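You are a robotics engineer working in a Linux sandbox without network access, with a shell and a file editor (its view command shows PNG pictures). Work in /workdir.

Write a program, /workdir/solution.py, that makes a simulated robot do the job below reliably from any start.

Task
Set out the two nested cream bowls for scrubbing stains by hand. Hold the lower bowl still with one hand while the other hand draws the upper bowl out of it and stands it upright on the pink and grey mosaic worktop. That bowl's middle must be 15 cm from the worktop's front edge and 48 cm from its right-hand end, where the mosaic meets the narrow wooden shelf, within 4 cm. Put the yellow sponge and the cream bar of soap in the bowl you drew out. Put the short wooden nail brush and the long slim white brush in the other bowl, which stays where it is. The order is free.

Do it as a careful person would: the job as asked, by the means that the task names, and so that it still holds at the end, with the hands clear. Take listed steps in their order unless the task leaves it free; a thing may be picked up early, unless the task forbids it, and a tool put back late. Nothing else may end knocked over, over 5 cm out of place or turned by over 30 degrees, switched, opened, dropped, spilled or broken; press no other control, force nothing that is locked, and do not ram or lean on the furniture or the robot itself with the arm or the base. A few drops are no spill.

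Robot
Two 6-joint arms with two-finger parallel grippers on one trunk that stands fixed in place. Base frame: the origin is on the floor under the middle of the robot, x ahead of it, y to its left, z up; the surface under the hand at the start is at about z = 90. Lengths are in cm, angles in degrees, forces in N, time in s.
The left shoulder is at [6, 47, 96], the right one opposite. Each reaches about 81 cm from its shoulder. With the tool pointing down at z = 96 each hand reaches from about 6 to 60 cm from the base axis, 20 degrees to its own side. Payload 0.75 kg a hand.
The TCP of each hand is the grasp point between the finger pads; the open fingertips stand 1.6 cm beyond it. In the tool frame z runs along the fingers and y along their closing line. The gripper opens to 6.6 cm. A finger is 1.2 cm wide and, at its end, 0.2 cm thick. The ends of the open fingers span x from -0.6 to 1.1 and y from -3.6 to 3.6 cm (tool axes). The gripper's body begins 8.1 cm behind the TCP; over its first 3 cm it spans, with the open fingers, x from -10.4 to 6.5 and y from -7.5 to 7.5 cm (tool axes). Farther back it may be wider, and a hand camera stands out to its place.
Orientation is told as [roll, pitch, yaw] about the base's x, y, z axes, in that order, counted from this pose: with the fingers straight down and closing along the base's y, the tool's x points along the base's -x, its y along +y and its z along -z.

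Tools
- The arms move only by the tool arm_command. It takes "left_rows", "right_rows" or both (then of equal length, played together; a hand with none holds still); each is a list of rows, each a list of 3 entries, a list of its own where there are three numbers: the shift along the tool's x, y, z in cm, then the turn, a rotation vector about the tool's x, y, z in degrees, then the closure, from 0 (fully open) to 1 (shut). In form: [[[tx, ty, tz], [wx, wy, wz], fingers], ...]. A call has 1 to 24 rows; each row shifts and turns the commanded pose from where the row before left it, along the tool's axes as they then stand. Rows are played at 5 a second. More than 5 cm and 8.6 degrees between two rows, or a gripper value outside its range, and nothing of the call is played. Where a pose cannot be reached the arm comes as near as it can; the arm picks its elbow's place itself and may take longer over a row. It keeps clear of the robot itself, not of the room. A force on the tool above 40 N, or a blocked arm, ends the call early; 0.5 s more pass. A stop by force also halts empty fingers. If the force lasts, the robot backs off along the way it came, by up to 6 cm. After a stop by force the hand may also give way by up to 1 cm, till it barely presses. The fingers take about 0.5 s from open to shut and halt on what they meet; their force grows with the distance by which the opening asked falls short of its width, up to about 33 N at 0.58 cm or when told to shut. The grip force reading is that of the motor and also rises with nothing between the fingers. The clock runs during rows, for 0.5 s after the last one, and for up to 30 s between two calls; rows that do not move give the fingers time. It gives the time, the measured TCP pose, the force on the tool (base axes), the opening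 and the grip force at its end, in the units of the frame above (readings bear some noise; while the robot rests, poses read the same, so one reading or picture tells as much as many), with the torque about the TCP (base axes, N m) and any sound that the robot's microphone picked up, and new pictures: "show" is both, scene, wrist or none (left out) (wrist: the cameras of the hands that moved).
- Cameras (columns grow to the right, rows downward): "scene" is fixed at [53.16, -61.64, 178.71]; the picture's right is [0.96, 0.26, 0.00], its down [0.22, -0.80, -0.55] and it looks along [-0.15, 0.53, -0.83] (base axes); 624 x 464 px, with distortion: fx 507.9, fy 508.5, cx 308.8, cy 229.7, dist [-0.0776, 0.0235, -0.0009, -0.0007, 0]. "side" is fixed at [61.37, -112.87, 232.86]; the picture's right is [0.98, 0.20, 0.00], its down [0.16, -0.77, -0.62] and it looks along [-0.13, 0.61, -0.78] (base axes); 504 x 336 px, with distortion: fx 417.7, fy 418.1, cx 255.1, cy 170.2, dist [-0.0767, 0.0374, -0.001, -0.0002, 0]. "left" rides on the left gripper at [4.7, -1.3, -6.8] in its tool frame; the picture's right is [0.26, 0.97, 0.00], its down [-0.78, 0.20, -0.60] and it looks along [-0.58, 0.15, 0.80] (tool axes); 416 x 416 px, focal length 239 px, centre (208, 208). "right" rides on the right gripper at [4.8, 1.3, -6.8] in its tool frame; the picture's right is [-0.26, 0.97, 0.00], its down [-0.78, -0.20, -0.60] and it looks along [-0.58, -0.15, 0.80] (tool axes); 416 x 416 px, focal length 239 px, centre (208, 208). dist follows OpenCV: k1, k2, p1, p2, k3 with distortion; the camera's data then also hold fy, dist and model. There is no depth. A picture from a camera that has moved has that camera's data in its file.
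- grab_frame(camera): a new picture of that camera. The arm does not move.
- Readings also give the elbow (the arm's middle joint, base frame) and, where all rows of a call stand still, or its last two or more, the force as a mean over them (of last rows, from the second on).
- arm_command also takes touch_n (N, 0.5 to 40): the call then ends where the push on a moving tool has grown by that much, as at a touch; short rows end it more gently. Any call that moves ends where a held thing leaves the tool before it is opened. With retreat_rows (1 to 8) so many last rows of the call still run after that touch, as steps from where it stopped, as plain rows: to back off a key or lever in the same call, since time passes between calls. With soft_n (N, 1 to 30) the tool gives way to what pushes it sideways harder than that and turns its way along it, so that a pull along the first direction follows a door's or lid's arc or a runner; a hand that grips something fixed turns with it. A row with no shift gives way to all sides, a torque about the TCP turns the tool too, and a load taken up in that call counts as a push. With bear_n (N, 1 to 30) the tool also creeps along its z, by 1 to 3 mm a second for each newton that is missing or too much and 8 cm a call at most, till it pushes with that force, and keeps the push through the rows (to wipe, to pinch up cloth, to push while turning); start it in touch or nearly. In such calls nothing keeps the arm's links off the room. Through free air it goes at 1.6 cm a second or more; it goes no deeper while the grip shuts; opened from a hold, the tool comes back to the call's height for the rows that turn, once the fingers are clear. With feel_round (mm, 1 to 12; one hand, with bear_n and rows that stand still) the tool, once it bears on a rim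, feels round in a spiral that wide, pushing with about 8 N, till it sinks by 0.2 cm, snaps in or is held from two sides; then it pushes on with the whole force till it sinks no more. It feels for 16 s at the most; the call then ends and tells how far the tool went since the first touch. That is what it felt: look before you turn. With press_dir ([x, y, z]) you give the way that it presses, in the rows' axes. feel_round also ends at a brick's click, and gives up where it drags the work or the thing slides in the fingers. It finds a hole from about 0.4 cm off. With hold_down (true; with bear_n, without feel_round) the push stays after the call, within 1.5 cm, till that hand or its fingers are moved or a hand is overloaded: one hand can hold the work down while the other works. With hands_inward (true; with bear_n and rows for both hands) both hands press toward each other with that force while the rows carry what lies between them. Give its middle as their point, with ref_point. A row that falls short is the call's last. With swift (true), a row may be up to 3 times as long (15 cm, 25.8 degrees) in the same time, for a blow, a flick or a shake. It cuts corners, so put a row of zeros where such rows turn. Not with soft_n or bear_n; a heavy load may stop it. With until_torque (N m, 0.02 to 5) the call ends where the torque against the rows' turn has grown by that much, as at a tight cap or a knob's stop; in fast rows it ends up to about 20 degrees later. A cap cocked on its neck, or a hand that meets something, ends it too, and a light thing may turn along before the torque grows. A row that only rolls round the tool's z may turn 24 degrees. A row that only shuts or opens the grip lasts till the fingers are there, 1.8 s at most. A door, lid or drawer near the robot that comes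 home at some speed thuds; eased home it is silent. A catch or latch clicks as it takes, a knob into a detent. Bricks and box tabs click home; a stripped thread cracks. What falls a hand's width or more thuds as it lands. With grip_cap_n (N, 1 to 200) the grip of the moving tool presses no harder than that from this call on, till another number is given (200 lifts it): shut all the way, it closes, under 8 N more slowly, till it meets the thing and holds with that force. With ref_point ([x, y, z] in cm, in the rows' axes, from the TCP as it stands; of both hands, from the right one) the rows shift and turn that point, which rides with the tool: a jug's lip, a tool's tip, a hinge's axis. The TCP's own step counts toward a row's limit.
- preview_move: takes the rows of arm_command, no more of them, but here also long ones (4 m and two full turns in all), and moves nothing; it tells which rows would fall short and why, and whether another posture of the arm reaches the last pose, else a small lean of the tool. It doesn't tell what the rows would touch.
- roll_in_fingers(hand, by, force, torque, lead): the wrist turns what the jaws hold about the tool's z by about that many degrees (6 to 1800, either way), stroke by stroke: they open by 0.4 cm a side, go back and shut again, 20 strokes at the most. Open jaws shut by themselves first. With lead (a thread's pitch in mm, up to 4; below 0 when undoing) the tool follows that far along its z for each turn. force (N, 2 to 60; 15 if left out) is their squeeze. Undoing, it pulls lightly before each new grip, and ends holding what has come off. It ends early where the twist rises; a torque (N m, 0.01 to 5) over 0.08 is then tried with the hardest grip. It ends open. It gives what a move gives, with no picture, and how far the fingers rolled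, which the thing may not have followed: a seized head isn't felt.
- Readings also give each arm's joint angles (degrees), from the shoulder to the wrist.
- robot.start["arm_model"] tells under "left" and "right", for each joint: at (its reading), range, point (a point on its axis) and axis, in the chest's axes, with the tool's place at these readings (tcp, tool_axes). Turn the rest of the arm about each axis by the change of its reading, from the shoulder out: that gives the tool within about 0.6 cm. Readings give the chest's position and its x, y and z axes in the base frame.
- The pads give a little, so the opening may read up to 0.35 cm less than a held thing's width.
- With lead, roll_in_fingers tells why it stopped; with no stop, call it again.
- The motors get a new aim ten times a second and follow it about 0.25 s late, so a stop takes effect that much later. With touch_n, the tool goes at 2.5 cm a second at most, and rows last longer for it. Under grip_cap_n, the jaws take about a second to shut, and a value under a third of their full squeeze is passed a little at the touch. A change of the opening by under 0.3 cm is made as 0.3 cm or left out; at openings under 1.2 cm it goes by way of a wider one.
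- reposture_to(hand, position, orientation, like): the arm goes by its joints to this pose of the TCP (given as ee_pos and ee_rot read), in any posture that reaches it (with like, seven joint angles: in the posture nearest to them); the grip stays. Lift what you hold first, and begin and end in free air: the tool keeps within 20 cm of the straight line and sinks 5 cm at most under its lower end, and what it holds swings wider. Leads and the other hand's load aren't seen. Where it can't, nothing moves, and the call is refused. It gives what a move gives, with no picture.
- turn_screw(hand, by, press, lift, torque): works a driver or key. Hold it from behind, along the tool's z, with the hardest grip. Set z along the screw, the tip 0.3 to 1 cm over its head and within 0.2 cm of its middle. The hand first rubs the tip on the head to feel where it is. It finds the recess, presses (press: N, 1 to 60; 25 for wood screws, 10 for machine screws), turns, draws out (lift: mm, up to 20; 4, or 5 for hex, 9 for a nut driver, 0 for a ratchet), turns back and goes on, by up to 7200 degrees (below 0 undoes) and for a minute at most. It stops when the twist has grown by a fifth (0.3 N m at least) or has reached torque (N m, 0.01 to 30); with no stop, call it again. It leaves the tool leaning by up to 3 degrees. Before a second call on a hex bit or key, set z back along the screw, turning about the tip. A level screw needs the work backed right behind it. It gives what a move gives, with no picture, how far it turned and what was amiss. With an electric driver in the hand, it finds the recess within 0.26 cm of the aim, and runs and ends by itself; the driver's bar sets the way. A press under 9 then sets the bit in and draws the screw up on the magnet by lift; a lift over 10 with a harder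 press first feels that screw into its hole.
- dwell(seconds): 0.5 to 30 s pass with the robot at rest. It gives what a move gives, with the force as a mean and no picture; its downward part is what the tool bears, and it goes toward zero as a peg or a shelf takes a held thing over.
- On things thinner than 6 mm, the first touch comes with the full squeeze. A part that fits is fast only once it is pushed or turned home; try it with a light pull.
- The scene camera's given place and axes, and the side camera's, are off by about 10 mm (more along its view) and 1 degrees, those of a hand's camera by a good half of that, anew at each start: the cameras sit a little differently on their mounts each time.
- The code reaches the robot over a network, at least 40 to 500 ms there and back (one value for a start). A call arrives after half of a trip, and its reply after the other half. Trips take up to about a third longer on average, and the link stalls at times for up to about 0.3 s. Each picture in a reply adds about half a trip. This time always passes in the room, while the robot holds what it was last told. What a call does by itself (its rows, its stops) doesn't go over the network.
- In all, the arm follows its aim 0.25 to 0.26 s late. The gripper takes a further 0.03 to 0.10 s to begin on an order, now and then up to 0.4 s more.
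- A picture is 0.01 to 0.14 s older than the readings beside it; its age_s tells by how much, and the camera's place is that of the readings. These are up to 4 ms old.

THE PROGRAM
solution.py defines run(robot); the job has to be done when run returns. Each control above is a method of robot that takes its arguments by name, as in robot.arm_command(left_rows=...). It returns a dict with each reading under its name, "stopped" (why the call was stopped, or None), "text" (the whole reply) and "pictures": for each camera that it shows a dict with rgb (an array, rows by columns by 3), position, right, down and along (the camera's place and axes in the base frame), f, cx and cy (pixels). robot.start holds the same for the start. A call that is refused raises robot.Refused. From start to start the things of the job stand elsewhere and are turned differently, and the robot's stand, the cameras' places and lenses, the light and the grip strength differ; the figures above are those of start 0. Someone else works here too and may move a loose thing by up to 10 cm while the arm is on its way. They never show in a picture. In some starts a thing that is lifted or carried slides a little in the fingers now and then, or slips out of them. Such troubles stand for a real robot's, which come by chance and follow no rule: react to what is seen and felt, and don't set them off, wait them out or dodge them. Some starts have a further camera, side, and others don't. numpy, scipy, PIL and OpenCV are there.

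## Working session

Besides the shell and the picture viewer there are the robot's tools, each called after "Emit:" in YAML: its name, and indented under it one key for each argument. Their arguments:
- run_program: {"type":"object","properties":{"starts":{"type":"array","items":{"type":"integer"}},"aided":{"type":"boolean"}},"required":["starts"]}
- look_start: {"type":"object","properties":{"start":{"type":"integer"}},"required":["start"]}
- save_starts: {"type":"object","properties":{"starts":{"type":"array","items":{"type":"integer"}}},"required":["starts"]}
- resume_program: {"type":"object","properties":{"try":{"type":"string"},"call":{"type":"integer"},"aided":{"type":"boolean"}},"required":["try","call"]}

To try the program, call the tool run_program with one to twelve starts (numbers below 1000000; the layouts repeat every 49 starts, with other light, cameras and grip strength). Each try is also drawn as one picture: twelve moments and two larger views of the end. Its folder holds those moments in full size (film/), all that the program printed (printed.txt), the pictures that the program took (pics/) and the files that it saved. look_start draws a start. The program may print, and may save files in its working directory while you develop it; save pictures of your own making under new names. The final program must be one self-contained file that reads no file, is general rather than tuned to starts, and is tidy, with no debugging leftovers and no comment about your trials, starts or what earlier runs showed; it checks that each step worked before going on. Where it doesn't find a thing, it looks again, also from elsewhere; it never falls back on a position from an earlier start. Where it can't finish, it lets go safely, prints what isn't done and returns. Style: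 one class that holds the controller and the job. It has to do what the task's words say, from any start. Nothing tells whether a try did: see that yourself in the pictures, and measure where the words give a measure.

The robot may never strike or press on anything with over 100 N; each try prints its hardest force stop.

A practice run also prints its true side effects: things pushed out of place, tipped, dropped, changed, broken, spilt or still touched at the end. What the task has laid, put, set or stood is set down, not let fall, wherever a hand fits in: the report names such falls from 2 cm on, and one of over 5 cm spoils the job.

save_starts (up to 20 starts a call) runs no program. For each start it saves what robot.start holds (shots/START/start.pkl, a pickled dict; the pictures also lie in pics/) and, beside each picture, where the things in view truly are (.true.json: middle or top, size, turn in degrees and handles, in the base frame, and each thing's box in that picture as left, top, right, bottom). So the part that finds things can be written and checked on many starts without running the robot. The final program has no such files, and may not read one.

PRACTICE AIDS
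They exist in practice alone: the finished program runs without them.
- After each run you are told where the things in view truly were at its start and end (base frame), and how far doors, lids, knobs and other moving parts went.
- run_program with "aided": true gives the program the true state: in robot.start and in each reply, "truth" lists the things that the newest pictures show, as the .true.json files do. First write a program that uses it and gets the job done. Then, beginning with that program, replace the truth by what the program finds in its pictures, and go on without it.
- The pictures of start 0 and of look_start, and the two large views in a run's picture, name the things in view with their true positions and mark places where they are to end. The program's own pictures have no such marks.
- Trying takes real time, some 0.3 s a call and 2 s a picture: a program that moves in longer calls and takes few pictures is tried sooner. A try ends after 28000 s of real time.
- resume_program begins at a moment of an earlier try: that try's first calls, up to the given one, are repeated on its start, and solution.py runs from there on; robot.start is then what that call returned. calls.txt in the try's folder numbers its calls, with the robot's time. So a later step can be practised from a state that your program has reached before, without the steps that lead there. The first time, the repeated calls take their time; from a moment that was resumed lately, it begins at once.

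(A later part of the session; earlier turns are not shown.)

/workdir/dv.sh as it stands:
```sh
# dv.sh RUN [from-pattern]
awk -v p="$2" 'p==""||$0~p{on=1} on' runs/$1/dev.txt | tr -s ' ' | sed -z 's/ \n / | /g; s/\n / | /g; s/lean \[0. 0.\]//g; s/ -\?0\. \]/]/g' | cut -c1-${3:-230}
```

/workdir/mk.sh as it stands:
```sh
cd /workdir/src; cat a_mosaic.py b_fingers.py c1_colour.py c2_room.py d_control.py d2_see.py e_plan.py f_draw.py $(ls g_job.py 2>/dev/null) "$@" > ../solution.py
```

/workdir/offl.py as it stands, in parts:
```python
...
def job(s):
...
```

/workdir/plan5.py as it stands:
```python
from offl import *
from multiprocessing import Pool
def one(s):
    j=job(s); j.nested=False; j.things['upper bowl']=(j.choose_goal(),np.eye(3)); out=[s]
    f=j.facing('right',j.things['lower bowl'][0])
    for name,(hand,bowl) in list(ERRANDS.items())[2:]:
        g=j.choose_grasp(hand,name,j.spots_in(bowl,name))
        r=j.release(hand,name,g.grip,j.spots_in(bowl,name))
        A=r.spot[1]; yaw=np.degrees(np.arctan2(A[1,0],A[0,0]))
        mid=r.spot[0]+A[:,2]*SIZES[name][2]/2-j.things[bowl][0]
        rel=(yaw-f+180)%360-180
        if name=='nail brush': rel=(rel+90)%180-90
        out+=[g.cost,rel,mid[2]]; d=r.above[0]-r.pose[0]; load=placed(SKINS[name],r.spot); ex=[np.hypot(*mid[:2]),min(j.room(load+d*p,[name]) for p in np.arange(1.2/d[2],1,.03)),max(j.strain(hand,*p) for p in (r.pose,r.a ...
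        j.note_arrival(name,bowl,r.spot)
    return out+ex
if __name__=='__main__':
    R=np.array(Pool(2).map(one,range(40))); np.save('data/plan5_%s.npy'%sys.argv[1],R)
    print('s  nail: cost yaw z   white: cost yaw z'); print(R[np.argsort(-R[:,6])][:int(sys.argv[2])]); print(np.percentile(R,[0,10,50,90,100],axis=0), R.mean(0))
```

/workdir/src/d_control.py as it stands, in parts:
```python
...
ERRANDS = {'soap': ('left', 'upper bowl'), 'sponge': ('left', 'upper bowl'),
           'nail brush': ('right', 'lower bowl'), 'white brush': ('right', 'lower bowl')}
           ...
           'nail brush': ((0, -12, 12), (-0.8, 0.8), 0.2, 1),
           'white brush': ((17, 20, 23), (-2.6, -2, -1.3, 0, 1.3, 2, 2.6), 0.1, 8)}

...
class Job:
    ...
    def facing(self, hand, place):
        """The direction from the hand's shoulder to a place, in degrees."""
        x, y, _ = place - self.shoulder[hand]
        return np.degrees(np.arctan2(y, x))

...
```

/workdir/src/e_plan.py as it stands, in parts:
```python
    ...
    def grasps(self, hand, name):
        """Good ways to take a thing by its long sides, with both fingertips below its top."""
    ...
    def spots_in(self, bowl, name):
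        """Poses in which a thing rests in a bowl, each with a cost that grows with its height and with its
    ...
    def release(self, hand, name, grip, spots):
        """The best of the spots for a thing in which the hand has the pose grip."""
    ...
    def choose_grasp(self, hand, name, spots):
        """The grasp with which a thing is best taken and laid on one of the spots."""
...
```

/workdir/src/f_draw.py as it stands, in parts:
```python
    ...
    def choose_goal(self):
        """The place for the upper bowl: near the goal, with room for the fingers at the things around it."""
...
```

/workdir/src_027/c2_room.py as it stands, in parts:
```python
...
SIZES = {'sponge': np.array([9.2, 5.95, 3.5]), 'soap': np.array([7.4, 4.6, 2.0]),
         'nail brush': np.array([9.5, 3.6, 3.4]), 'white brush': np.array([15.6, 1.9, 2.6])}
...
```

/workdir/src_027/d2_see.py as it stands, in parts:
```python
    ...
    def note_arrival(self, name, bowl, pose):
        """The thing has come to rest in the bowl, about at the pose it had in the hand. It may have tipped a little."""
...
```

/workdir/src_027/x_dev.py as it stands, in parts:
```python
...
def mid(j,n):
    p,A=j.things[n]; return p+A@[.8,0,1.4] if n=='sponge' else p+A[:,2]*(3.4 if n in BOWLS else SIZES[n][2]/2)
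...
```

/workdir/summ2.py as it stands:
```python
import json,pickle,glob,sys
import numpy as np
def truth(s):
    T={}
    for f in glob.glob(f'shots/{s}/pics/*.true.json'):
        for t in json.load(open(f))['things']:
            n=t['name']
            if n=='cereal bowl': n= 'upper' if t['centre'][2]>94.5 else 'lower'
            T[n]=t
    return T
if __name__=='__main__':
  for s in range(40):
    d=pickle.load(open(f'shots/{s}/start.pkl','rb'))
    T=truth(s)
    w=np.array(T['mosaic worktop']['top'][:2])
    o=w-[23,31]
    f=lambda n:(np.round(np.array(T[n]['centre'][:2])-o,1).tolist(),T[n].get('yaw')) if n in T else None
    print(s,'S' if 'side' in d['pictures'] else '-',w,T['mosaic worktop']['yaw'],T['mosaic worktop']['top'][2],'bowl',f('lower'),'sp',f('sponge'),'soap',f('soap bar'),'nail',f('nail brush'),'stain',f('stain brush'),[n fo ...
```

```bash
cd /workdir && sed -i 's/2, 2.6), 0.1, 8)}/2, 2.6), 0.15, 8)}/' src/d_control.py && OMP_NUM_THREADS=1 python plan5.py c 14; cat summ3.py; python summ3.py 026
```

```text
s  nail: cost yaw z   white: cost yaw z
[[  27.     9.3  -36.3    3.6    9.    53.7    6.7    1.3    0.6    0.7]
 [  14.     3.6   -5.3    3.4    8.2  144.7    6.3    2.4    0.3    1. ]
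 [  26.     0.4    5.8    3.4    3.8  155.8    6.2    2.4    0.5    0.6]
 [  15.     1.1   -1.9    3.4    3.8  148.1    6.2    2.4    0.5    0.6]
 [  35.     0.4   -9.2    3.4    3.5  140.8    6.2    2.4    0.4    0.3]
 [  16.     0.1   12.3    3.4    3.  -137.7    6.1    3.     0.7    0.2]
 [   1.     0.    12.     3.4    3.    42.     6.1    3.     0.7    0.4]
 [  31.     0.    -4.5    3.4    3.1   25.5    6.1    3.     0.7    0.7]
 [   5.     2.5    7.9    3.4    3.8 -172.1    6.1    3.8    0.6    0. ]
 [   6.     0.4   -0.7    3.4    3.8  179.3    6.1    3.8    0.6    0. ]
 [  39.     0.8   -4.     3.4    3.9  176.     6.1    3.8    0.6    0.4]
 [  12.     0.1  -67.5    3.4    3.3  -52.5    6.1    3.2    0.6    0.8]
 [   7.     0.    11.     3.4    2.7 -154.     6.1    3.2    0.6    0.2]
 [  29.     0.4   -6.3    3.4    4.1    8.7    6.1    3.2    0.5    1. ]]
[[   0.     0.   -78.5    3.4    0.6 -176.3    5.9    1.3    0.3    0. ]
 [   3.9    0.   -53.9    3.4    2.6 -155.7    6.     2.4    0.5    0. ]
 [  19.5    0.1   -1.3    3.4    3.3   23.     6.1    3.2    0.6    0.5]
 [  35.1    1.1   12.3    3.4    3.9  174.4    6.2    4.     0.7    0.8]
 [  39.     9.3   56.3    3.6    9.   179.3    6.7    4.     0.8    1. ]] [19.5  0.6 -6.5  3.4  3.4 19.   6.1  3.3  0.6  0.4]
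"""summ3.py RUN...: short summary of dev logs"""
import sys,re,glob
for r in sys.argv[1:]:
  for d in sorted(glob.glob(f'runs/{r}*'),key=lambda d:int(d.split('start')[1])):
    try: T=open(d+'/dev.txt').read()
    except Exception: print(d,'no log'); continue
    L=T.split('\n'); bad=[' '.join(l.split()[:1]+l.split()[2:6]) for l in L if re.match(r'\d+ \d+s',l) and ' False' in l and 'shut_on' not in l]
    fin={}
    for l in L:
        m=re.match(r' +(lower|upper|sponge|soap|nail brush|white brush) true \[(.*?)\] t(\d+)',l)
        if m: fin[m.group(1)]=([float(x) for x in m.group(2).split()],int(m.group(3)))
    import numpy as np
    def rel(n,b):
        if n not in fin or b not in fin: return n[:5]+' ?'
        d=np.array(fin[n][0])-fin[b][0]; return '%s r%.1f z%.1f t%d'%(n[:5],np.hypot(*d[:2]),fin[n][0][2],fin[n][1])
    print(d[5:],'reviews',T.count(' review'),'goal %.1f'%np.hypot(*(np.array(fin['upper'][0][:2])-[15,48])) if 'upper' in fin else '',*[rel(*a) for a in(('soap','upper'),('sponge','upper'),('nail brush','lower'),('white brush','lower'))],L[-2],'TRACEBACK' if 'Traceback' in T else '',sep=' | ')
    if bad: print('    ',bad[:12])
026_start98 | reviews | 7 | goal 1.7 | soap r0.0 z2.8 t1 | spong r0.6 z5.2 t0 | nail  r0.6 z3.6 t9 | white r1.5 z6.2 t21 | 1 stops | 
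     ['153 take right nail brush']
026_start100 | reviews | 6 | goal 1.7 | soap r0.1 z2.8 t2 | spong r0.5 z5.2 t0 | nail  r0.3 z3.5 t3 | white r2.3 z6.5 t53 | 0 stops | 
026_start112 | reviews | 6 | goal 1.6 | soap r0.0 z2.8 t0 | spong r0.1 z5.2 t0 | nail  r0.6 z3.5 t14 | white r1.8 z6.9 t37 | 0 stops | 
026_start118 | reviews | 6 | goal 1.6 | soap r0.1 z2.8 t2 | spong r0.6 z5.2 t0 | nail  r0.5 z3.6 t9 | white r2.4 z6.3 t35 | 0 stops | 
     ['119 look left False']
026_start120 | reviews | 6 | goal 1.5 | soap r0.1 z2.8 t1 | spong r3.2 z8.1 t0 | nail  r0.4 z3.5 t8 | white r2.9 z6.2 t19 | 0 stops | 
     ['112 look left False', '114 look left False']
026_start122 | reviews | 6 | goal 1.7 | soap r0.1 z2.8 t2 | spong r0.4 z5.2 t0 | nail  r0.6 z3.6 t9 | white r2.5 z6.1 t19 | 0 stops | 
026_start124 | reviews | 6 | goal 1.0 | soap r0.1 z2.8 t1 | spong r0.7 z5.3 t0 | nail  r0.4 z3.6 t6 | white r2.6 z6.3 t50 | 0 stops | 
026_start125 | reviews | 6 | goal 1.9 | soap r0.3 z2.8 t5 | spong r1.1 z5.2 t0 | nail  r0.6 z3.4 t13 | white r1.6 z6.7 t13 | 0 stops | 
026_start126 | reviews | 7 | goal 1.3 | soap r0.1 z2.8 t1 | spong r0.3 z5.2 t0 | nail  r0.4 z3.5 t7 | white r1.4 z6.3 t20 | 0 stops | 
     ['82 watch soap False', '82 take left soap False']
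026_start129 | reviews | 6 | goal 1.6 | soap r0.1 z2.8 t2 | spong r0.4 z5.3 t0 | nail  r0.5 z3.6 t8 | white r2.8 z6.1 t19 | 0 stops | 
026_start134 | reviews | 6 | goal 1.0 | soap r0.3 z2.8 t4 | spong r0.5 z5.2 t0 | nail  r0.8 z3.6 t11 | white r2.4 z6.2 t65 | 0 stops | 
     ['151 watch_bowl lower bowl False']
026_start136 | reviews | 7 | goal 1.6 | soap r0.0 z2.8 t1 | spong r0.9 z5.2 t0 | nail  r0.5 z3.5 t9 | white r2.1 z6.4 t52 | 1 stops | 
     ['81 take left soap False']
```

```bash
cd /workdir && cat > plan6.py <<'E'
from offl import *
s=int(sys.argv[1]); j=job(s); j.nested=False; j.things['upper bowl']=(j.choose_goal(),np.eye(3))
f=j.facing('right',j.things['lower bowl'][0]); print('facing',f,'shoulder',j.shoulder['right'])
for n,(p,A) in j.things.items(): print(n,p,np.degrees(np.arctan2(A[1,0],A[0,0])).round())
for name,(hand,bowl) in list(ERRANDS.items())[2:]:
    spots=j.spots_in(bowl,name); G=sorted(j.grasps(hand,name),key=lambda g:g.cost); print(name,len(G),len(spots))
    tried=set()
    for g in G:
        key=tuple(np.r_[g.grip[0][0],g.grip[1].ravel()].round(1))
        if key in tried or len(tried)>=40: continue
        tried.add(key); r=j.release(hand,name,g.grip,spots); A=r.spot[1]; mid=r.spot[0]+A[:,2]*SIZES[name][2]/2
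        print(len(tried),'g %.1f r %.1f'%(g.cost,r.cost),'grip',g.grip[0],g.grip[1][:,2],'flip',g.grip[1][1,1].round(),'yaw %.0f z %.1f'%(np.degrees(np.arctan2(A[1,0],A[0,0])),mid[2]))
    g=j.choose_grasp(hand,name,spots); r=j.release(hand,name,g.grip,spots); j.note_arrival(name,bowl,r.spot)
E
python plan6.py 27
```

```text
facing 51.279484225172176 shoulder [-22. -17.   6.]
sponge [28.  46.5  0. ] 90.0
soap [ 7.3 63.2  0. ] 155.0
nail brush [27.9 27.4  0. ] -94.0
white brush [26.7  5.8  0. ] 51.0
lower bowl [14.9 29.   0. ] -90.0
upper bowl [13.4 48.4  0. ] 0.0
nail brush 11 144
1 g 1.6 r 15.1 grip [-0.1  0.   1.3] [-0.8  0.  -0.6] flip -1.0 yaw -105 z 3.6
2 g 2.1 r 15.2 grip [0.2 0.  1.2] [-0.6  0.  -0.8] flip 1.0 yaw -90 z 3.6
3 g 2.3 r 9.3 grip [0.2 0.  1.2] [-0.6  0.  -0.8] flip -1.0 yaw -105 z 3.6
4 g 2.4 r 17.0 grip [0.1 0.  1.5] [-0.8  0.  -0.6] flip -1.0 yaw -105 z 3.6
5 g 3.3 r 17.1 grip [-1.3  0.   1.3] [-0.8  0.  -0.6] flip -1.0 yaw -105 z 3.6
6 g 4.0 r 13.1 grip [-1.1  0.   1.5] [-0.8  0.  -0.6] flip -1.0 yaw -105 z 3.6
7 g 4.1 r 9.4 grip [-1.   0.   1.2] [-0.6  0.  -0.8] flip 1.0 yaw -90 z 3.6
8 g 5.4 r 3.8 grip [-1.   0.   1.2] [-0.6  0.  -0.8] flip -1.0 yaw -165 z 3.6
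9 g 7.7 r 15.3 grip [-2.3  0.   1.5] [-0.8  0.  -0.6] flip -1.0 yaw -105 z 3.6
10 g 10.8 r 15.1 grip [0.5 0.  1.1] [-0.5  0.  -0.9] flip 1.0 yaw -90 z 3.6
white brush 142 157
1 g 0.0 r 44.3 grip [-1.3 -0.4  0.4] [ 0.2  0.  -1. ] flip 1.0 yaw 105 z 7.1
2 g 0.1 r 24.0 grip [-1.1 -0.4  0.5] [ 0.3  0.  -0.9] flip 1.0 yaw 75 z 6.9
3 g 0.2 r 32.7 grip [-2.5 -0.3  0.4] [ 0.2  0.  -1. ] flip 1.0 yaw 90 z 6.9
4 g 0.2 r 12.7 grip [-1.5 -0.4  0.3] [ 0.  0. -1.] flip 1.0 yaw -165 z 5.9
5 g 0.2 r 10.8 grip [-1.  -0.4  0.5] [ 0.5  0.  -0.9] flip 1.0 yaw 75 z 6.9
6 g 0.3 r 40.6 grip [-2.7 -0.3  0.3] [ 0.  0. -1.] flip 1.0 yaw -165 z 5.9
7 g 0.3 r 15.3 grip [-2.3 -0.3  0.5] [ 0.3  0.  -0.9] flip 1.0 yaw 90 z 6.7
8 g 0.3 r 43.0 grip [ 0.2 -0.3  0.4] [ 0.2  0.  -1. ] flip 1.0 yaw -165 z 5.9
9 g 0.4 r 43.0 grip [ 0.4 -0.3  0.5] [ 0.3  0.  -0.9] flip 1.0 yaw 60 z 7.0
10 g 0.4 r 23.2 grip [-1.2 -0.4  0.6] [ 0.3  0.  -0.9] flip 1.0 yaw 90 z 6.7
11 g 0.4 r 9.2 grip [-2.2 -0.3  0.5] [ 0.5  0.  -0.9] flip 1.0 yaw 75 z 6.9
12 g 0.4 r 10.5 grip [-1.  -0.4  0.6] [ 0.5  0.  -0.9] flip -1.0 yaw 90 z 6.9
13 g 0.5 r 18.5 grip [ 0.5 -0.3  0.5] [ 0.5  0.  -0.9] flip 1.0 yaw 60 z 7.0
14 g 0.5 r 9.0 grip [-0.8 -0.4  0.6] [ 0.6  0.  -0.8] flip 1.0 yaw 105 z 6.7
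15 g 0.5 r 14.3 grip [-2.4 -0.3  0.6] [ 0.3  0.  -0.9] flip 1.0 yaw 75 z 6.7
16 g 0.5 r 8.4 grip [-0.8 -0.4  0.6] [ 0.6  0.  -0.8] flip -1.0 yaw 105 z 6.7
17 g 0.5 r 9.2 grip [-2.2 -0.3  0.6] [ 0.5  0.  -0.9] flip -1.0 yaw 90 z 6.9
18 g 0.6 r 39.2 grip [ 0.3 -0.3  0.6] [ 0.3  0.  -0.9] flip 1.0 yaw 60 z 7.0
19 g 0.7 r 7.5 grip [-2.  -0.3  0.6] [ 0.6  0.  -0.8] flip 1.0 yaw 105 z 6.7
20 g 0.7 r 10.8 grip [ 0.  -0.3  0.4] [ 0.  0. -1.] flip 1.0 yaw -165 z 6.2
21 g 0.7 r 7.1 grip [-2.  -0.3  0.6] [ 0.6  0.  -0.8] flip -1.0 yaw 105 z 6.7
22 g 0.7 r 8.5 grip [-0.9 -0.4  0.7] [ 0.6  0.  -0.8] flip 1.0 yaw 105 z 6.7
23 g 0.7 r 7.9 grip [-0.9 -0.4  0.7] [ 0.6  0.  -0.8] flip -1.0 yaw 105 z 6.7
24 g 0.7 r 19.1 grip [ 0.5 -0.3  0.6] [ 0.5  0.  -0.9] flip -1.0 yaw 90 z 7.0
25 g 0.8 r 18.9 grip [-1.1 -0.4  0.5] [ 0.3  0.  -0.9] flip -1.0 yaw 75 z 6.9
26 g 0.8 r 11.8 grip [ 0.7 -0.3  0.6] [ 0.6  0.  -0.8] flip 1.0 yaw 0 z 6.1
27 g 0.8 r 18.7 grip [-1.2 -0.4  0.6] [ 0.3  0.  -0.9] flip -1.0 yaw 75 z 6.9
28 g 0.8 r 11.3 grip [ 0.7 -0.3  0.6] [ 0.6  0.  -0.8] flip -1.0 yaw 0 z 6.1
29 g 0.9 r 13.3 grip [-2.3 -0.3  0.5] [ 0.3  0.  -0.9] flip -1.0 yaw 90 z 6.7
30 g 0.9 r 7.5 grip [-2.1 -0.3  0.7] [ 0.6  0.  -0.8] flip 1.0 yaw 105 z 6.7
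31 g 0.9 r 7.1 grip [-2.1 -0.3  0.7] [ 0.6  0.  -0.8] flip -1.0 yaw 105 z 6.7
32 g 0.9 r 13.1 grip [-2.4 -0.3  0.6] [ 0.3  0.  -0.9] flip -1.0 yaw 90 z 6.7
33 g 0.9 r 8.7 grip [-0.5 -0.4  0.7] [ 0.8  0.  -0.6] flip 1.0 yaw 105 z 6.7
34 g 1.0 r 16.2 grip [-2.9 -0.3  0.5] [-0.2  0.  -1. ] flip 1.0 yaw -165 z 6.1
35 g 1.0 r 11.7 grip [ 0.6 -0.3  0.7] [ 0.6  0.  -0.8] flip 1.0 yaw 0 z 6.1
36 g 1.0 r 11.1 grip [ 0.6 -0.3  0.7] [ 0.6  0.  -0.8] flip -1.0 yaw 0 z 6.1
37 g 1.1 r 29.9 grip [ 1.7 -0.2  0.4] [ 0.2  0.  -1. ] flip 1.0 yaw -165 z 6.2
38 g 1.1 r 7.1 grip [-1.7 -0.3  0.7] [ 0.8  0.  -0.6] flip 1.0 yaw 105 z 6.7
39 g 1.1 r 40.5 grip [-1.3 -0.4  0.5] [ 0.2  0.  -1. ] flip -1.0 yaw 105 z 7.1
40 g 1.1 r 36.7 grip [ 0.4 -0.3  0.5] [ 0.3  0.  -0.9] flip -1.0 yaw 75 z 6.9
```

```bash
cd /workdir && sh mk.sh x_dev.py && python -c "import solution"
```

```text
(no output)
```

Emit:
run_program:
  starts: [120,102,54,68,63,74,81,109,111,133]
  aided: true

```text
start 120: the program ran to its end; ended at 347 s after 252 calls; force stops 0; side effects: none; picture: runs/028_start120/film.png
truly, at the start (base frame, cm): cereal bowl middle [37.9, -11.0, 93.4], turned -90.0 degrees; cereal bowl middle [37.9, -11.0, 95.9], turned -108.0 degrees; mosaic worktop top [49.0, -6.0, 90.0], turned -90.0 degrees; nail brush middle [47.5, -26.0, 91.7], turned 25.0 degrees; stain brush middle [38.2, -32.1, 91.3], turned -90.0 degrees; sponge middle [51.0, 6.5, 91.4]; soap bar middle [48.1, 23.1, 91.0], turned -112.0 degrees; tap spout middle [70.5, 49.1, 114.8], turned to 0.0 degrees (shut 0.0, open 40.0)
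truly, at the end (base frame, cm): cereal bowl middle [37.9, -10.2, 93.4], turned -88.0 degrees; cereal bowl middle [37.1, 9.1, 93.4], turned -101.0 degrees; mosaic worktop top [49.0, -6.0, 90.0], turned -90.0 degrees; nail brush middle [38.2, -10.8, 93.6], turned 16.0 degrees; stain brush middle [34.8, -10.1, 96.1], turned -59.0 degrees; sponge middle [36.6, 9.5, 95.2]; soap bar middle [37.3, 9.1, 92.8], turned -148.0 degrees
truly, parts that move: tap spout turns from 0 (shut) to 40 (open) degrees: 0 at the start, 0 to 0 on the way, 0 at the end; tap lever turns from 0 (shut) to 90 (open) degrees: 0 at the start, 0 to 0 on the way, 0 at the end

start 102: the program ran to its end; ended at 502 s after 338 calls; force stops 0; side effects: none; picture: runs/028_start102/film.png
truly, at the start (base frame, cm): cereal bowl middle [42.4, -11.0, 93.4], turned -90.0 degrees; cereal bowl middle [42.4, -11.0, 95.9], turned -108.0 degrees; mosaic worktop top [54.0, -6.0, 90.0], turned -90.0 degrees; nail brush middle [58.6, -17.5, 91.7], turned -134.0 degrees; stain brush middle [49.4, -35.0, 91.3], turned -109.0 degrees; sponge middle [56.0, 6.5, 91.4]; soap bar middle [47.1, 24.2, 91.0], turned 59.0 degrees
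truly, at the end (base frame, cm): cereal bowl middle [42.2, -10.1, 93.4], turned -105.0 degrees; cereal bowl middle [41.3, 8.3, 93.4], turned -127.0 degrees; mosaic worktop top [54.0, -6.0, 90.0], turned -90.0 degrees; nail brush middle [42.2, -10.5, 93.5], turned 180.0 degrees; stain brush middle [39.2, -9.0, 96.2], turned -70.0 degrees; sponge middle [41.2, 8.2, 95.3]; soap bar middle [41.3, 8.3, 92.8], turned 29.0 degrees
truly, parts that move: tap lever turns from 0 (shut) to 90 (open) degrees: 0 at the start, 0 to 0 on the way, 0 at the end; tap spout turns from 0 (shut) to 40 (open) degrees: 0 at the start, 0 to 0 on the way, 0 at the end

start 54: the program ran to its end; ended at 386 s after 212 calls; force stops 0; side effects: none; picture: runs/028_start54/film.png
truly, at the start (base frame, cm): cereal bowl middle [41.8, -1.0, 93.4], turned -90.0 degrees; cereal bowl middle [41.8, -1.0, 95.9], turned -108.0 degrees; mosaic worktop top [54.0, 4.0, 90.0], turned -90.0 degrees; nail brush middle [58.2, -7.8, 91.7], turned -72.0 degrees; stain brush middle [48.1, -24.3, 91.2], turned 28.0 degrees; sponge middle [56.0, 16.5, 91.4]; soap bar middle [45.5, 33.6, 91.0], turned -55.0 degrees
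truly, at the end (base frame, cm): cereal bowl middle [42.3, -0.6, 93.4], turned -93.0 degrees; cereal bowl middle [40.9, 18.4, 93.4], turned -112.0 degrees; mosaic worktop top [54.0, 4.0, 90.0], turned -90.0 degrees; nail brush middle [41.5, -0.2, 93.6], turned -117.0 degrees; stain brush middle [44.8, 2.0, 95.9], turned -180.0 degrees; sponge middle [40.9, 18.5, 95.2]; soap bar middle [40.9, 18.3, 92.8], turned -150.0 degrees
truly, parts that move: tap lever turns from 0 (shut) to 90 (open) degrees: 0 at the start, 0 to 0 on the way, 0 at the end; tap spout turns from 0 (shut) to 40 (open) degrees: 0 at the start, 0 to 0 on the way, 0 at the end

start 68: the program ran to its end; ended at 366 s after 261 calls; force stops 0; side effects: none; picture: runs/028_start68/film.png
truly, at the start (base frame, cm): cereal bowl middle [38.2, -1.0, 93.4], turned -90.0 degrees; cereal bowl middle [38.2, -1.0, 95.9], turned -108.0 degrees; mosaic worktop top [49.0, 4.0, 90.0], turned -90.0 degrees; nail brush middle [42.1, -15.2, 91.7], turned 8.0 degrees; stain brush middle [30.1, -24.1, 91.2], turned 9.0 degrees; sponge middle [51.0, 16.5, 91.4]; soap bar middle [34.3, 34.5, 91.0], turned -63.0 degrees; soap box lid middle [65.5, -41.2, 90.4], turned -90.0 degrees
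truly, at the end (base frame, cm): cereal bowl middle [38.3, -0.6, 93.4], turned -89.0 degrees; cereal bowl middle [36.1, 18.5, 93.4], turned -109.0 degrees; mosaic worktop top [49.0, 4.0, 90.0], turned -90.0 degrees; nail brush middle [38.8, -0.6, 93.4], turned 43.0 degrees; stain brush middle [39.9, 1.6, 96.1], turned 106.0 degrees; sponge middle [36.0, 19.4, 95.2]
truly, parts that move: tap lever turns from 0 (shut) to 90 (open) degrees: 0 at the start, 0 to 0 on the way, 0 at the end; tap spout turns from 0 (shut) to 40 (open) degrees: 0 at the start, 0 to 0 on the way, 0 at the end

start 63: the program ran to its end; ended at 344 s after 208 calls; force stops 0; side effects: none; picture: runs/028_start63/film.png
truly, at the start (base frame, cm): cereal bowl middle [48.3, 4.0, 93.4], turned -90.0 degrees; cereal bowl middle [48.3, 4.0, 95.9], turned -108.0 degrees; mosaic worktop top [59.0, 9.0, 90.0], turned -90.0 degrees; nail brush middle [57.6, -9.8, 91.7], turned 166.0 degrees; stain brush middle [46.8, -22.4, 91.3], turned 89.0 degrees; sponge middle [61.0, 21.5, 91.4]; soap bar middle [48.0, 40.9, 91.0], turned 96.0 degrees
truly, at the end (base frame, cm): cereal bowl middle [49.1, 4.6, 93.4], turned -80.0 degrees; cereal bowl middle [46.5, 23.9, 93.4], turned -108.0 degrees; mosaic worktop top [59.0, 9.0, 90.0], turned -90.0 degrees; nail brush middle [49.4, 4.5, 93.5], turned -136.0 degrees; stain brush middle [49.6, 8.8, 95.9], turned 130.0 degrees; sponge middle [46.6, 23.9, 95.3]; soap bar middle [46.6, 23.9, 92.8], turned 105.0 degrees
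truly, parts that move: washer start button slides from 0 (shut) to 2 (open) mm: -0 at the start, -0 to -0 on the way, -0 at the end; tap lever turns from 0 (shut) to 90 (open) degrees: 0 at the start, 0 to 0 on the way, 0 at the end; tap spout turns from 0 (shut) to 40 (open) degrees: 0 at the start, 0 to 0 on the way, 0 at the end

start 74: the program ran to its end; ended at 296 s after 203 calls; force stops 0; side effects: none; picture: runs/028_start74/film.png
truly, at the start (base frame, cm): cereal bowl middle [42.5, -6.0, 93.4], turned -90.0 degrees; cereal bowl middle [42.5, -6.0, 95.9], turned -108.0 degrees; mosaic worktop top [54.0, -1.0, 90.0], turned -90.0 degrees; nail brush middle [58.5, -24.6, 91.7], turned 81.0 degrees; stain brush middle [46.7, -24.9, 91.3], turned 140.0 degrees; sponge middle [56.0, 11.5, 91.4]; soap bar middle [45.7, 30.7, 91.0], turned -15.0 degrees
truly, at the end (base frame, cm): cereal bowl middle [42.7, -5.7, 93.4], turned -91.0 degrees; cereal bowl middle [41.7, 13.5, 93.4], turned -105.0 degrees; mosaic worktop top [54.0, -1.0, 90.0], turned -90.0 degrees; nail brush middle [42.8, -6.1, 93.6], turned 14.0 degrees; stain brush middle [45.3, -2.6, 96.0], turned 107.0 degrees; sponge middle [41.8, 13.6, 95.3]; soap bar middle [41.7, 13.6, 92.8], turned -150.0 degrees
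truly, parts that move: tap spout turns from 0 (shut) to 40 (open) degrees: 0 at the start, 0 to 0 on the way, 0 at the end; worktop light switch turns from 0 (shut) to 12 (open) degrees: 0 at the start, 0 to 0 on the way, 0 at the end

start 81: the program ran to its end; ended at 362 s after 235 calls; force stops 0; side effects: none; picture: runs/028_start81/film.png
truly, at the start (base frame, cm): cereal bowl middle [36.7, -1.0, 93.4], turned -90.0 degrees; cereal bowl middle [36.7, -1.0, 95.9], turned -108.0 degrees; mosaic worktop top [49.0, 4.0, 90.0], turned -90.0 degrees; nail brush middle [52.5, -9.4, 91.7], turned -91.0 degrees; stain brush middle [32.4, -24.1, 91.3], turned 130.0 degrees; sponge middle [51.0, 16.5, 91.4]; soap bar middle [36.5, 33.7, 91.0], turned -175.0 degrees; soap box lid middle [65.5, -41.2, 90.4], turned -90.0 degrees
truly, at the end (base frame, cm): cereal bowl middle [36.7, 0.0, 93.4], turned -91.0 degrees; cereal bowl middle [37.2, 18.3, 93.4], turned -104.0 degrees; mosaic worktop top [49.0, 4.0, 90.0], turned -90.0 degrees; nail brush middle [36.7, -0.2, 93.5], turned -122.0 degrees; stain brush middle [36.1, 4.2, 96.0], turned 145.0 degrees; sponge middle [37.8, 18.3, 95.3]; soap bar middle [37.2, 18.2, 92.8], turned -75.0 degrees
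truly, parts that move: tap lever turns from 0 (shut) to 90 (open) degrees: 0 at the start, 0 to 0 on the way, 0 at the end; tap spout turns from 0 (shut) to 40 (open) degrees: 0 at the start, 0 to 0 on the way, 0 at the end

start 109: the program ran to its end; ended at 386 s after 203 calls; force stops 0; side effects: none; picture: runs/028_start109/film.png
truly, at the start (base frame, cm): cereal bowl middle [37.1, -6.0, 93.4], turned -90.0 degrees; cereal bowl middle [37.1, -6.0, 95.9], turned -108.0 degrees; mosaic worktop top [49.0, -1.0, 90.0], turned -90.0 degrees; nail brush middle [51.4, -23.4, 91.7], turned -95.0 degrees; stain brush middle [31.9, -21.9, 91.3], turned 89.0 degrees; sponge middle [51.0, 11.5, 91.4]; soap bar middle [42.6, 28.2, 91.0], turned 171.0 degrees; tap spout middle [70.5, 54.1, 114.8], turned to 0.0 degrees (shut 0.0, open 40.0)
truly, at the end (base frame, cm): cereal bowl middle [36.9, -5.4, 93.4], turned -93.0 degrees; cereal bowl middle [36.6, 13.9, 93.4], turned -110.0 degrees; mosaic worktop top [49.0, -1.0, 90.0], turned -90.0 degrees; nail brush middle [36.8, -6.1, 93.6], turned 177.0 degrees; stain brush middle [34.1, -4.4, 96.1], turned -76.0 degrees; sponge middle [36.0, 14.0, 95.3]; soap bar middle [36.6, 13.9, 92.8], turned 105.0 degrees
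truly, parts that move: tap spout turns from 0 (shut) to 40 (open) degrees: 0 at the start, 0 to 0 on the way, 0 at the end

start 111: the program ran to its end; ended at 348 s after 230 calls; force stops 0; side effects: none; picture: runs/028_start111/film.png
truly, at the start (base frame, cm): cereal bowl middle [37.0, -6.0, 93.4], turned -90.0 degrees; cereal bowl middle [37.0, -6.0, 95.9], turned -108.0 degrees; mosaic worktop top [49.0, -1.0, 90.0], turned -90.0 degrees; nail brush middle [55.5, -16.6, 91.7], turned 27.0 degrees; stain brush middle [34.4, -28.4, 91.3], turned -32.0 degrees; sponge middle [51.0, 11.5, 91.4]; soap bar middle [29.4, 28.7, 91.0], turned -137.0 degrees
truly, at the end (base frame, cm): cereal bowl middle [37.1, -6.2, 93.4], turned -90.0 degrees; cereal bowl middle [36.7, 13.4, 93.4], turned -104.0 degrees; mosaic worktop top [49.0, -1.0, 90.0], turned -90.0 degrees; nail brush middle [37.2, -6.6, 93.5], turned 1.0 degrees; stain brush middle [33.7, -5.0, 96.1], turned -72.0 degrees; sponge middle [37.2, 13.3, 95.2]; soap bar middle [36.6, 13.6, 92.8], turned -164.0 degrees
truly, parts that move: tap lever turns from 0 (shut) to 90 (open) degrees: 0 at the start, 0 to 0 on the way, 0 at the end; tap spout turns from 0 (shut) to 40 (open) degrees: 0 at the start, 0 to 0 on the way, 0 at the end

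start 133: the program ran to its end; ended at 469 s after 322 calls; force stops 0; side effects: none; picture: runs/028_start133/film.png
truly, at the start (base frame, cm): cereal bowl middle [39.2, -1.0, 93.4], turned -90.0 degrees; cereal bowl middle [39.2, -1.0, 95.9], turned -108.0 degrees; mosaic worktop top [49.0, 4.0, 90.0], turned -90.0 degrees; nail brush middle [53.1, -16.4, 91.7], turned 96.0 degrees; stain brush middle [44.7, -26.7, 91.3], turned 90.0 degrees; sponge middle [51.0, 16.5, 91.4]; soap bar middle [36.3, 34.2, 91.0], turned 158.0 degrees; soap box lid middle [65.5, -41.2, 90.4], turned -90.0 degrees
truly, at the end (base frame, cm): cereal bowl middle [39.3, 0.0, 93.4], turned -93.0 degrees; cereal bowl middle [36.7, 18.7, 93.4], turned -105.0 degrees; mosaic worktop top [49.0, 4.0, 90.0], turned -90.0 degrees; nail brush middle [39.4, -0.4, 93.6], turned 41.0 degrees; stain brush middle [40.1, 4.3, 95.7], turned 129.0 degrees; sponge middle [36.0, 19.0, 95.3]; soap bar middle [36.7, 18.6, 92.8], turned 105.0 degrees
truly, parts that move: tap lever turns from 0 (shut) to 90 (open) degrees: 0 at the start, 0 to 0 on the way, 0 at the end; tap spout turns from 0 (shut) to 40 (open) degrees: 0 at the start, 0 to 0 on the way, 0 at the end
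```

```bash
cd /workdir && python summ3.py 028; cat runs/028_*/printed.txt; sh dv.sh 028_start102 '' 200 | cut -c1-170 | grep -v -E 'let_go|watch |feels' | head -50
```

```text
028_start54 | reviews | 6 | goal 2.1 | soap r0.1 z2.8 t2 | spong r0.1 z5.2 t0 | nail  r0.9 z3.6 t13 | white r3.6 z5.9 t36 | 0 stops | 
028_start63 | reviews | 6 | goal 1.7 | soap r0.1 z2.8 t1 | spong r0.1 z5.3 t0 | nail  r0.3 z3.5 t4 | white r4.2 z5.9 t30 | 0 stops | 
028_start68 | reviews | 9 | goal 2.0 | soap r0.0 z2.8 t0 | spong r0.9 z5.2 t0 | nail  r0.5 z3.4 t94 | white r2.7 z6.1 t19 | 2 stops | 
     ['150 take right nail brush', '165 take right nail brush', '182 take right nail brush']
028_start74 | reviews | 6 | goal 1.4 | soap r0.1 z2.8 t2 | spong r0.1 z5.3 t0 | nail  r0.4 z3.6 t5 | white r4.0 z6.0 t25 | 0 stops | 
028_start81 | reviews | 7 | goal 0.9 | soap r0.1 z2.8 t0 | spong r0.6 z5.3 t0 | nail  r0.2 z3.5 t3 | white r4.2 z6.0 t28 | 1 stops | 
     ['157 take right nail brush']
028_start102 | reviews | 9 | goal 1.7 | soap r0.0 z2.8 t1 | spong r0.1 z5.3 t0 | nail  r0.4 z3.5 t5 | white r3.2 z6.2 t21 | 0 stops | 
     ['44 grip_upper_bowl False l [15.9', '81 grip_upper_bowl False l [14.34', '122 grip_upper_bowl False l [']
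028_start109 | reviews | 6 | goal 1.7 | soap r0.0 z2.8 t0 | spong r0.6 z5.3 t0 | nail  r0.7 z3.6 t10 | white r3.0 z6.1 t21 | 0 stops | 
028_start111 | reviews | 7 | goal 1.4 | soap r0.2 z2.8 t3 | spong r0.5 z5.2 t0 | nail  r0.4 z3.5 t7 | white r3.6 z6.1 t21 | 0 stops | 
     ['73 watch soap False', '73 take left soap False']
028_start120 | reviews | 7 | goal 1.4 | soap r0.2 z2.8 t2 | spong r0.6 z5.2 t0 | nail  r0.7 z3.6 t12 | white r3.1 z6.1 t22 | 0 stops | 
     ['43 grip_upper_bowl False l [15.82', '155 look left False', '157 look left False']
028_start133 | reviews | 8 | goal 1.5 | soap r0.1 z2.8 t1 | spong r0.8 z5.3 t0 | nail  r0.4 z3.6 t7 | white r4.4 z5.7 t33 | 0 stops | 
     ['59 grip_upper_bowl False l [14.11', '108 grip_upper_bowl False l [13.19']
 s stack 1.42 | s spong 1.82 | f spong n7 0.88 | s soap 2.01 | f soap n7 0.77 | s nail 2.17 | f nail n7 0.87 | s white 1.32 | f white n7 0.67
12 17s review | lower true [14.4 29. 3.4] t0 err [-0.14 -0.13]  | upper true [14.4 29. 5.9] t0 err [-0.14 -0.15]  | sponge true [28. 46.5 1.4] t0 err [-0. 0.06] -0 | soap
15 27s watch_bowl lower bowl True l [ 7.95 58.13 21.13] lag [-0.05 0.01 0.19] w 6.59 r [12.59 16.9 13.06] lag [-0.1 -0.09 -0.06] w 1.36 | lower true [14.4 29. 3.4] t0 err
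17 29s watch_bowl lower bowl True l [ 7.96 58.16 21.16] lag [-0.05 0.04 0.22] w 6.59 r [12.9 19.96 7.89] lag [-0.09 -0.01 0.13] w 1.36 | lower true [14.4 29. 3.4] t0 err 
28 42s watch_bowl lower bowl True l [ 7.91 58.15 21.36] lag [-0.1 0.03 0.41] w 6.59 r [13.08 21.36 6.86] lag [-0.17 -0.02 -0.25] w 1.36 | lower true [14.3 29.2 3.4] t0 er
36 51s hold_lower_bowl True l [ 7.93 58.16 21.48] lag [-0.08 0.04 0.53] w 6.59 r [13.07 21.55 6.47] lag [0.09 0.26 0.76] w 1.40 | lower true [14.3 29.2 3.4] t0 err [ 0.02
40 59s watch_bowl upper bowl True l [13.94 37.34 10.28] lag [-0.19 0.13 -0.43] w 2.61 r [13.03 21.52 6.39] lag [0.05 0.23 0.68] w 1.44 | upper true [14.3 29.7 6.2] t4 err
44 65s grip_upper_bowl False l [15.9 36.35 7.41] lag [ 0.03 0.17 -0.7 ] w 0.97 r [13.03 21.53 6.39] lag [0.05 0.25 0.68] w 1.44 | lower true [14.3 29.2 3.4] t0 err [ 0.02
54 80s review | lower true [14.4 29.2 3.4] t0 err [-0.11 0.1]  | sponge true [28. 46.5 1.4] t0 err [ 0.01 0.06] -0 | soap true [19.1 64.2 1. ] t0 err [ 0.09 0.24] -2 | na
57 89s watch_bowl lower bowl True l [ 8.15 58.41 20.83] lag [-0.04 -0.05 0.14] w 6.59 r [14.62 17.21 13.09] lag [-0.18 -0.21 0.04] w 1.36 | lower true [14.4 29.2 3.4] t0 
59 91s watch_bowl lower bowl True l [ 8.15 58.44 20.91] lag [-0.04 -0.02 0.22] w 6.59 r [14.48 19.92 7.88] lag [-0.02 -0.18 0.23] w 1.36 | lower true [14.4 29.2 3.4] t0 e
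68 101s watch_bowl lower bowl True l [ 8.12 58.48 21.04] lag [-0.07 0.01 0.35] w 6.59 r [14.37 21.41 7.23] lag [-0.24 0.13 0.15] w 1.36 | lower true [14.3 29.4 3.4] t0 er
73 107s hold_lower_bowl True l [ 8.09 58.51 21.08] lag [-0.1 0.04 0.39] w 6.59 r [14.31 21.66 6.4 ] lag [ 0.08 -0.04 0.85] w 1.40 | lower true [14.3 29.4 3.4] t0 err [-0.
78 114s watch_bowl upper bowl True l [12.99 37.84 10.08] lag [-0.08 0.03 -0.23] w 2.57 r [14.29 21.67 6.37] lag [ 0.06 -0.03 0.81] w 1.44 | upper true [14.3 29.9 6.2] t4 
81 119s grip_upper_bowl False l [14.34 36.64 7.26] lag [-0.1 0.07 -0.57] w 0.97 r [14.29 21.6 6.33] lag [ 0.06 -0.11 0.78] w 1.44 | lower true [14.3 29.4 3.4] t1 err [-0.
91 131s review | lower true [14.5 29.4 3.4] t0 err [-0.14 0.1]  | sponge true [28. 46.5 1.4] t0 err [-0.01 0.05] -0 | soap true [19.1 64.2 1. ] t0 err [0.09 0.24] -3 | na
94 140s watch_bowl lower bowl True l [ 8.04 58.24 21.37] lag [-0.09 -0.09 0.34] w 6.59 r [20.24 19.33 13.36] lag [-0.21 -0.06 0.31] w 1.36 | lower true [14.5 29.4 3.4] t0
97 144s watch_bowl lower bowl True l [ 8.05 58.27 21.44] lag [-0.08 -0.07 0.4 ] w 6.59 r [18.97 21.36 7.55] lag [-0.06 -0.08 0.46] w 1.36 | lower true [14.5 29.4 3.4] t0 
105 152s watch_bowl lower bowl True l [ 8.02 58.32 21.53] lag [-0.11 -0.01 0.49] w 6.59 r [18.21 22.78 7.19] lag [-0.19 0.16 0.79] w 1.36 | lower true [14.4 29.4 3.4] t0 
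113 162s hold_lower_bowl True l [ 7.96 58.37 21.66] lag [-0.17 0.04 0.62] w 6.59 r [18.41 22.67 6.49] lag [ 0.16 -0.09 1.23] w 1.48 | lower true [14.5 29.4 3.5] t2 err [-
117 168s watch_bowl upper bowl True l [ 8.5 35.21 10.18] lag [ 0.17 0.17 -0.4 ] w 2.57 r [18.4 22.64 6.45] lag [ 0.15 -0.12 1.19] w 1.44 | upper true [14.5 29.6 6. ] t2 e
122 176s grip_upper_bowl False l [ 8.54 33.25 7.44] lag [ 0.29 0.2 -0.16] w 1.09 r [18.37 22.67 6.46] lag [ 0.12 -0.09 1.2 ] w 1.44 | lower true [14.5 29.4 3.5] t2 err [-
132 190s review | lower true [14.4 29.5 3.4] t0 err [-0.06 0.07]  | sponge true [28. 46.5 1.4] t0 err [-0. 0.05] -0 | soap true [19.1 64.2 1. ] t0 err [0.08 0.23] -3 | na
135 198s watch_bowl lower bowl True l [ 8.17 58.23 21.45] lag [-0.11 -0.04 0.15] w 6.59 r [20.3 19.44 13.42] lag [-0.15 -0.02 0.31] w 1.36 | lower true [14.4 29.5 3.4] t0
138 202s watch_bowl lower bowl True l [ 8.15 58.27 21.49] lag [-0.13 -0. 0.19] w 6.59 r [18.94 21.64 7.62] lag [ 0.08 -0.02 0.69] w 1.36 | lower true [14.4 29.5 3.4] t0 e
147 212s watch_bowl lower bowl True l [ 8.14 58.32 21.61] lag [-0.14 0.05 0.31] w 6.59 r [18.11 22.83 7.04] lag [-0.35 0.11 0.49] w 1.36 | lower true [14.4 29.6 3.4] t0 e
161 229s hold_lower_bowl True l [ 8.1 58.4 21.76] lag [-0.18 0.12 0.46] w 6.59 r [18.28 22.69 6.36] lag [-0. 0.03 1.21] w 1.44 | lower true [14.4 29.6 3.4] t0 err [-0.13 
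166 236s watch_bowl upper bowl True l [ 8.22 35.45 10.24] lag [ 0.07 0.08 -0.31] w 2.57 r [18.3 22.71 6.34] lag [0.02 0.04 1.19] w 1.44 | upper true [14.3 29.9 5.9] t0 er
171 243s grip_upper_bowl True l [ 8.49 33.63 7.77] lag [ 0.3 0.19 -0.18] w 0.31 r [18.4 22.63 6.29] lag [ 0.12 -0.03 1.14] w 1.44 | lower true [14.2 29.6 3.4] t0 err [ 0.
172 245s tip_upper_bowl l [ 8.26 33.8 7.94] lag [ 0.18 0.17 -1.48] w 0.31 r [18.31 22.59 5.92] lag [ 0.03 -0.07 0.78] w 1.36 | lower true [14.1 29.6 3.4] t0 err [ 0.17 0.
179 254s pinch_lower_bowl True l [ 8.24 33.87 8.13] lag [ 0.16 0.23 -1.29] w 0.31 r [17.63 23.67 5.84] lag [-0.03 0.11 0.48] w 0.90 | lower true [14.1 29.5 3.4] t1 err [ 
186 266s carry_bowl l [ 7.74 52.71 5.24] lag [-0. 0.21 -0.61] w 0.31 r [17.69 23.5 5.65] lag [ 0.03 -0.07 0.29] w 0.74 | lower true [14.4 29.7 3.7] t5 err [-0.13 -0.09 -0
196 280s review | lower true [14.2 29.9 3.4] t0 err [ 0.01 0.]  | sponge true [28. 46.5 1.4] t0 err [ 0.01 0.11] -1 | soap true [19.1 64.2 1. ] t0 err [0.11 0.08] 0 | nai
205 300s shut_on left soap True l [18.98 64.23 0.27] lag [-0.06 -0.02 -0.19] w 4.56 | soap true [19.1 64.2 1. ] t0 err [0.08 0.06] 1
206 302s take left soap True l [19.11 64.15 8.83] lag [ 0.01 0.02 -0.41] w 4.56 | soap true [19.3 64.2 9.5] t1 err [ 0.25 0.14 -0.11] 1 | f upper n1 0.83
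208 304s watch_bowl upper bowl True l [13.27 48.11 9.26] lag [ 0.03 0.08 -0.06] w 4.56 r [ 4.5 4.15 19.75] lag [-0.13 -0.03 0.25] w 6.59 | upper true [13.3 48.3 3.4] t0 e
223 327s shut_on left soap False l [13.35 48.28 9.32] lag [0.22 0.07 0.08] w 0.00 | soap true [13.3 48.3 2.8] t1 err [-0.01 0.06 -0.44] 1
224 329s lay left soap upper bowl l [13.31 48.26 9.6 ] lag [0.18 0.04 0.36] w 6.59 | soap true [13.3 48.3 2.8] t1 err [-0.01 0.06 -0.44] 1 | upper true [13.3 48.3 3.4] t0
225 329s note_arrival soap upper bowl | soap true [13.3 48.3 2.8] t1 err [ 0.13 0.2 -0.09] 1 | upper true [13.3 48.3 3.4] t0 err [-0.23 0.02]  | s lower 1.24 | f lower n4
231 333s review | lower true [14.2 29.9 3.4] t0 err [ 0.01 -0.04]  | sponge true [28. 46.5 1.4] t0 err [-0.02 0.09] -0 | soap true [13.3 48.3 2.8] t1 err [ 0.05 0.26 -0.0
239 352s shut_on left sponge True l [27.81 46.67 0.9 ] lag [0.14 0.11 0.13] w 4.76 | sponge true [27.8 46.4 1.5] t0 err [ 0.16 -0.14 -0.1 ] 0
240 354s take left sponge True l [27.96 52.89 9.32] lag [ 0.05 -0.11 -0.36] w 4.76 | sponge true [28.1 52.6 9.8] t0 err [0.14 0.14 0.03] -0 | f upper n1 0.83
242 360s watch_bowl upper bowl True l [13.57 48.31 12.02] lag [ 0.17 0.07 -0.1 ] w 4.76 r [ 4.88 4.02 20.61] lag [-0.18 -0.06 0.57] w 6.59 | upper true [13.3 48.3 3.4] t0
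258 384s shut_on left sponge False l [12.95 48.09 10.93] lag [ 0.01 -0.07 0.17] w 0.00 | sponge true [13.2 48.2 5.3] t0 err [0.02 0.12 0.03] -60
259 386s lay left sponge upper bowl l [12.95 48.1 10.98] lag [ 0.02 -0.07 0.22] w 6.55 | sponge true [13.2 48.2 5.3] t0 err [0.02 0.12 0.03] -60 | upper true [13.3 48.3 3
260 386s note_arrival sponge upper bowl | sponge true [13.2 48.2 5.3] t0 err [0.09 0.05 0.6 ] -60 | upper true [13.3 48.3 3.4] t0 err [-0.06 0.04]  | s lower 1.25 | f low
266 391s review | lower true [14.2 29.9 3.4] t0 err [ 0.03 -0.04]  | sponge true [13.2 48.2 5.3] t0 err [0.07 0.18 0.6 ] -60 | soap true [13.3 48.3 2.8] t1 err [ 0.11 0.1
277 413s shut_on right nail brush True r [31.01 22.46 1.15] lag [-0.22 0.26 0.34] w 3.63 | nail brush true [30.7 22.3 1.7] t0 err [ 0.04 -0.16] 0
278 416s take right nail brush True r [27.01 20.8 11.79] lag [-0.07 -0.08 -0.21] w 3.59 | nail brush true [26.7 20.7 12.4] t0 err [ 0.11 0.09 -0.21] -2 | f lower n1 1.00
280 419s watch_bowl lower bowl True l [ 8.2 58.31 20.95] lag [ 0.2 -0.07 0.51] w 6.55 r [14.27 29.31 12.21] lag [-0.05 0.05 0.2 ] w 3.59 | lower true [14.2 29.9 3.4] t0 e
```

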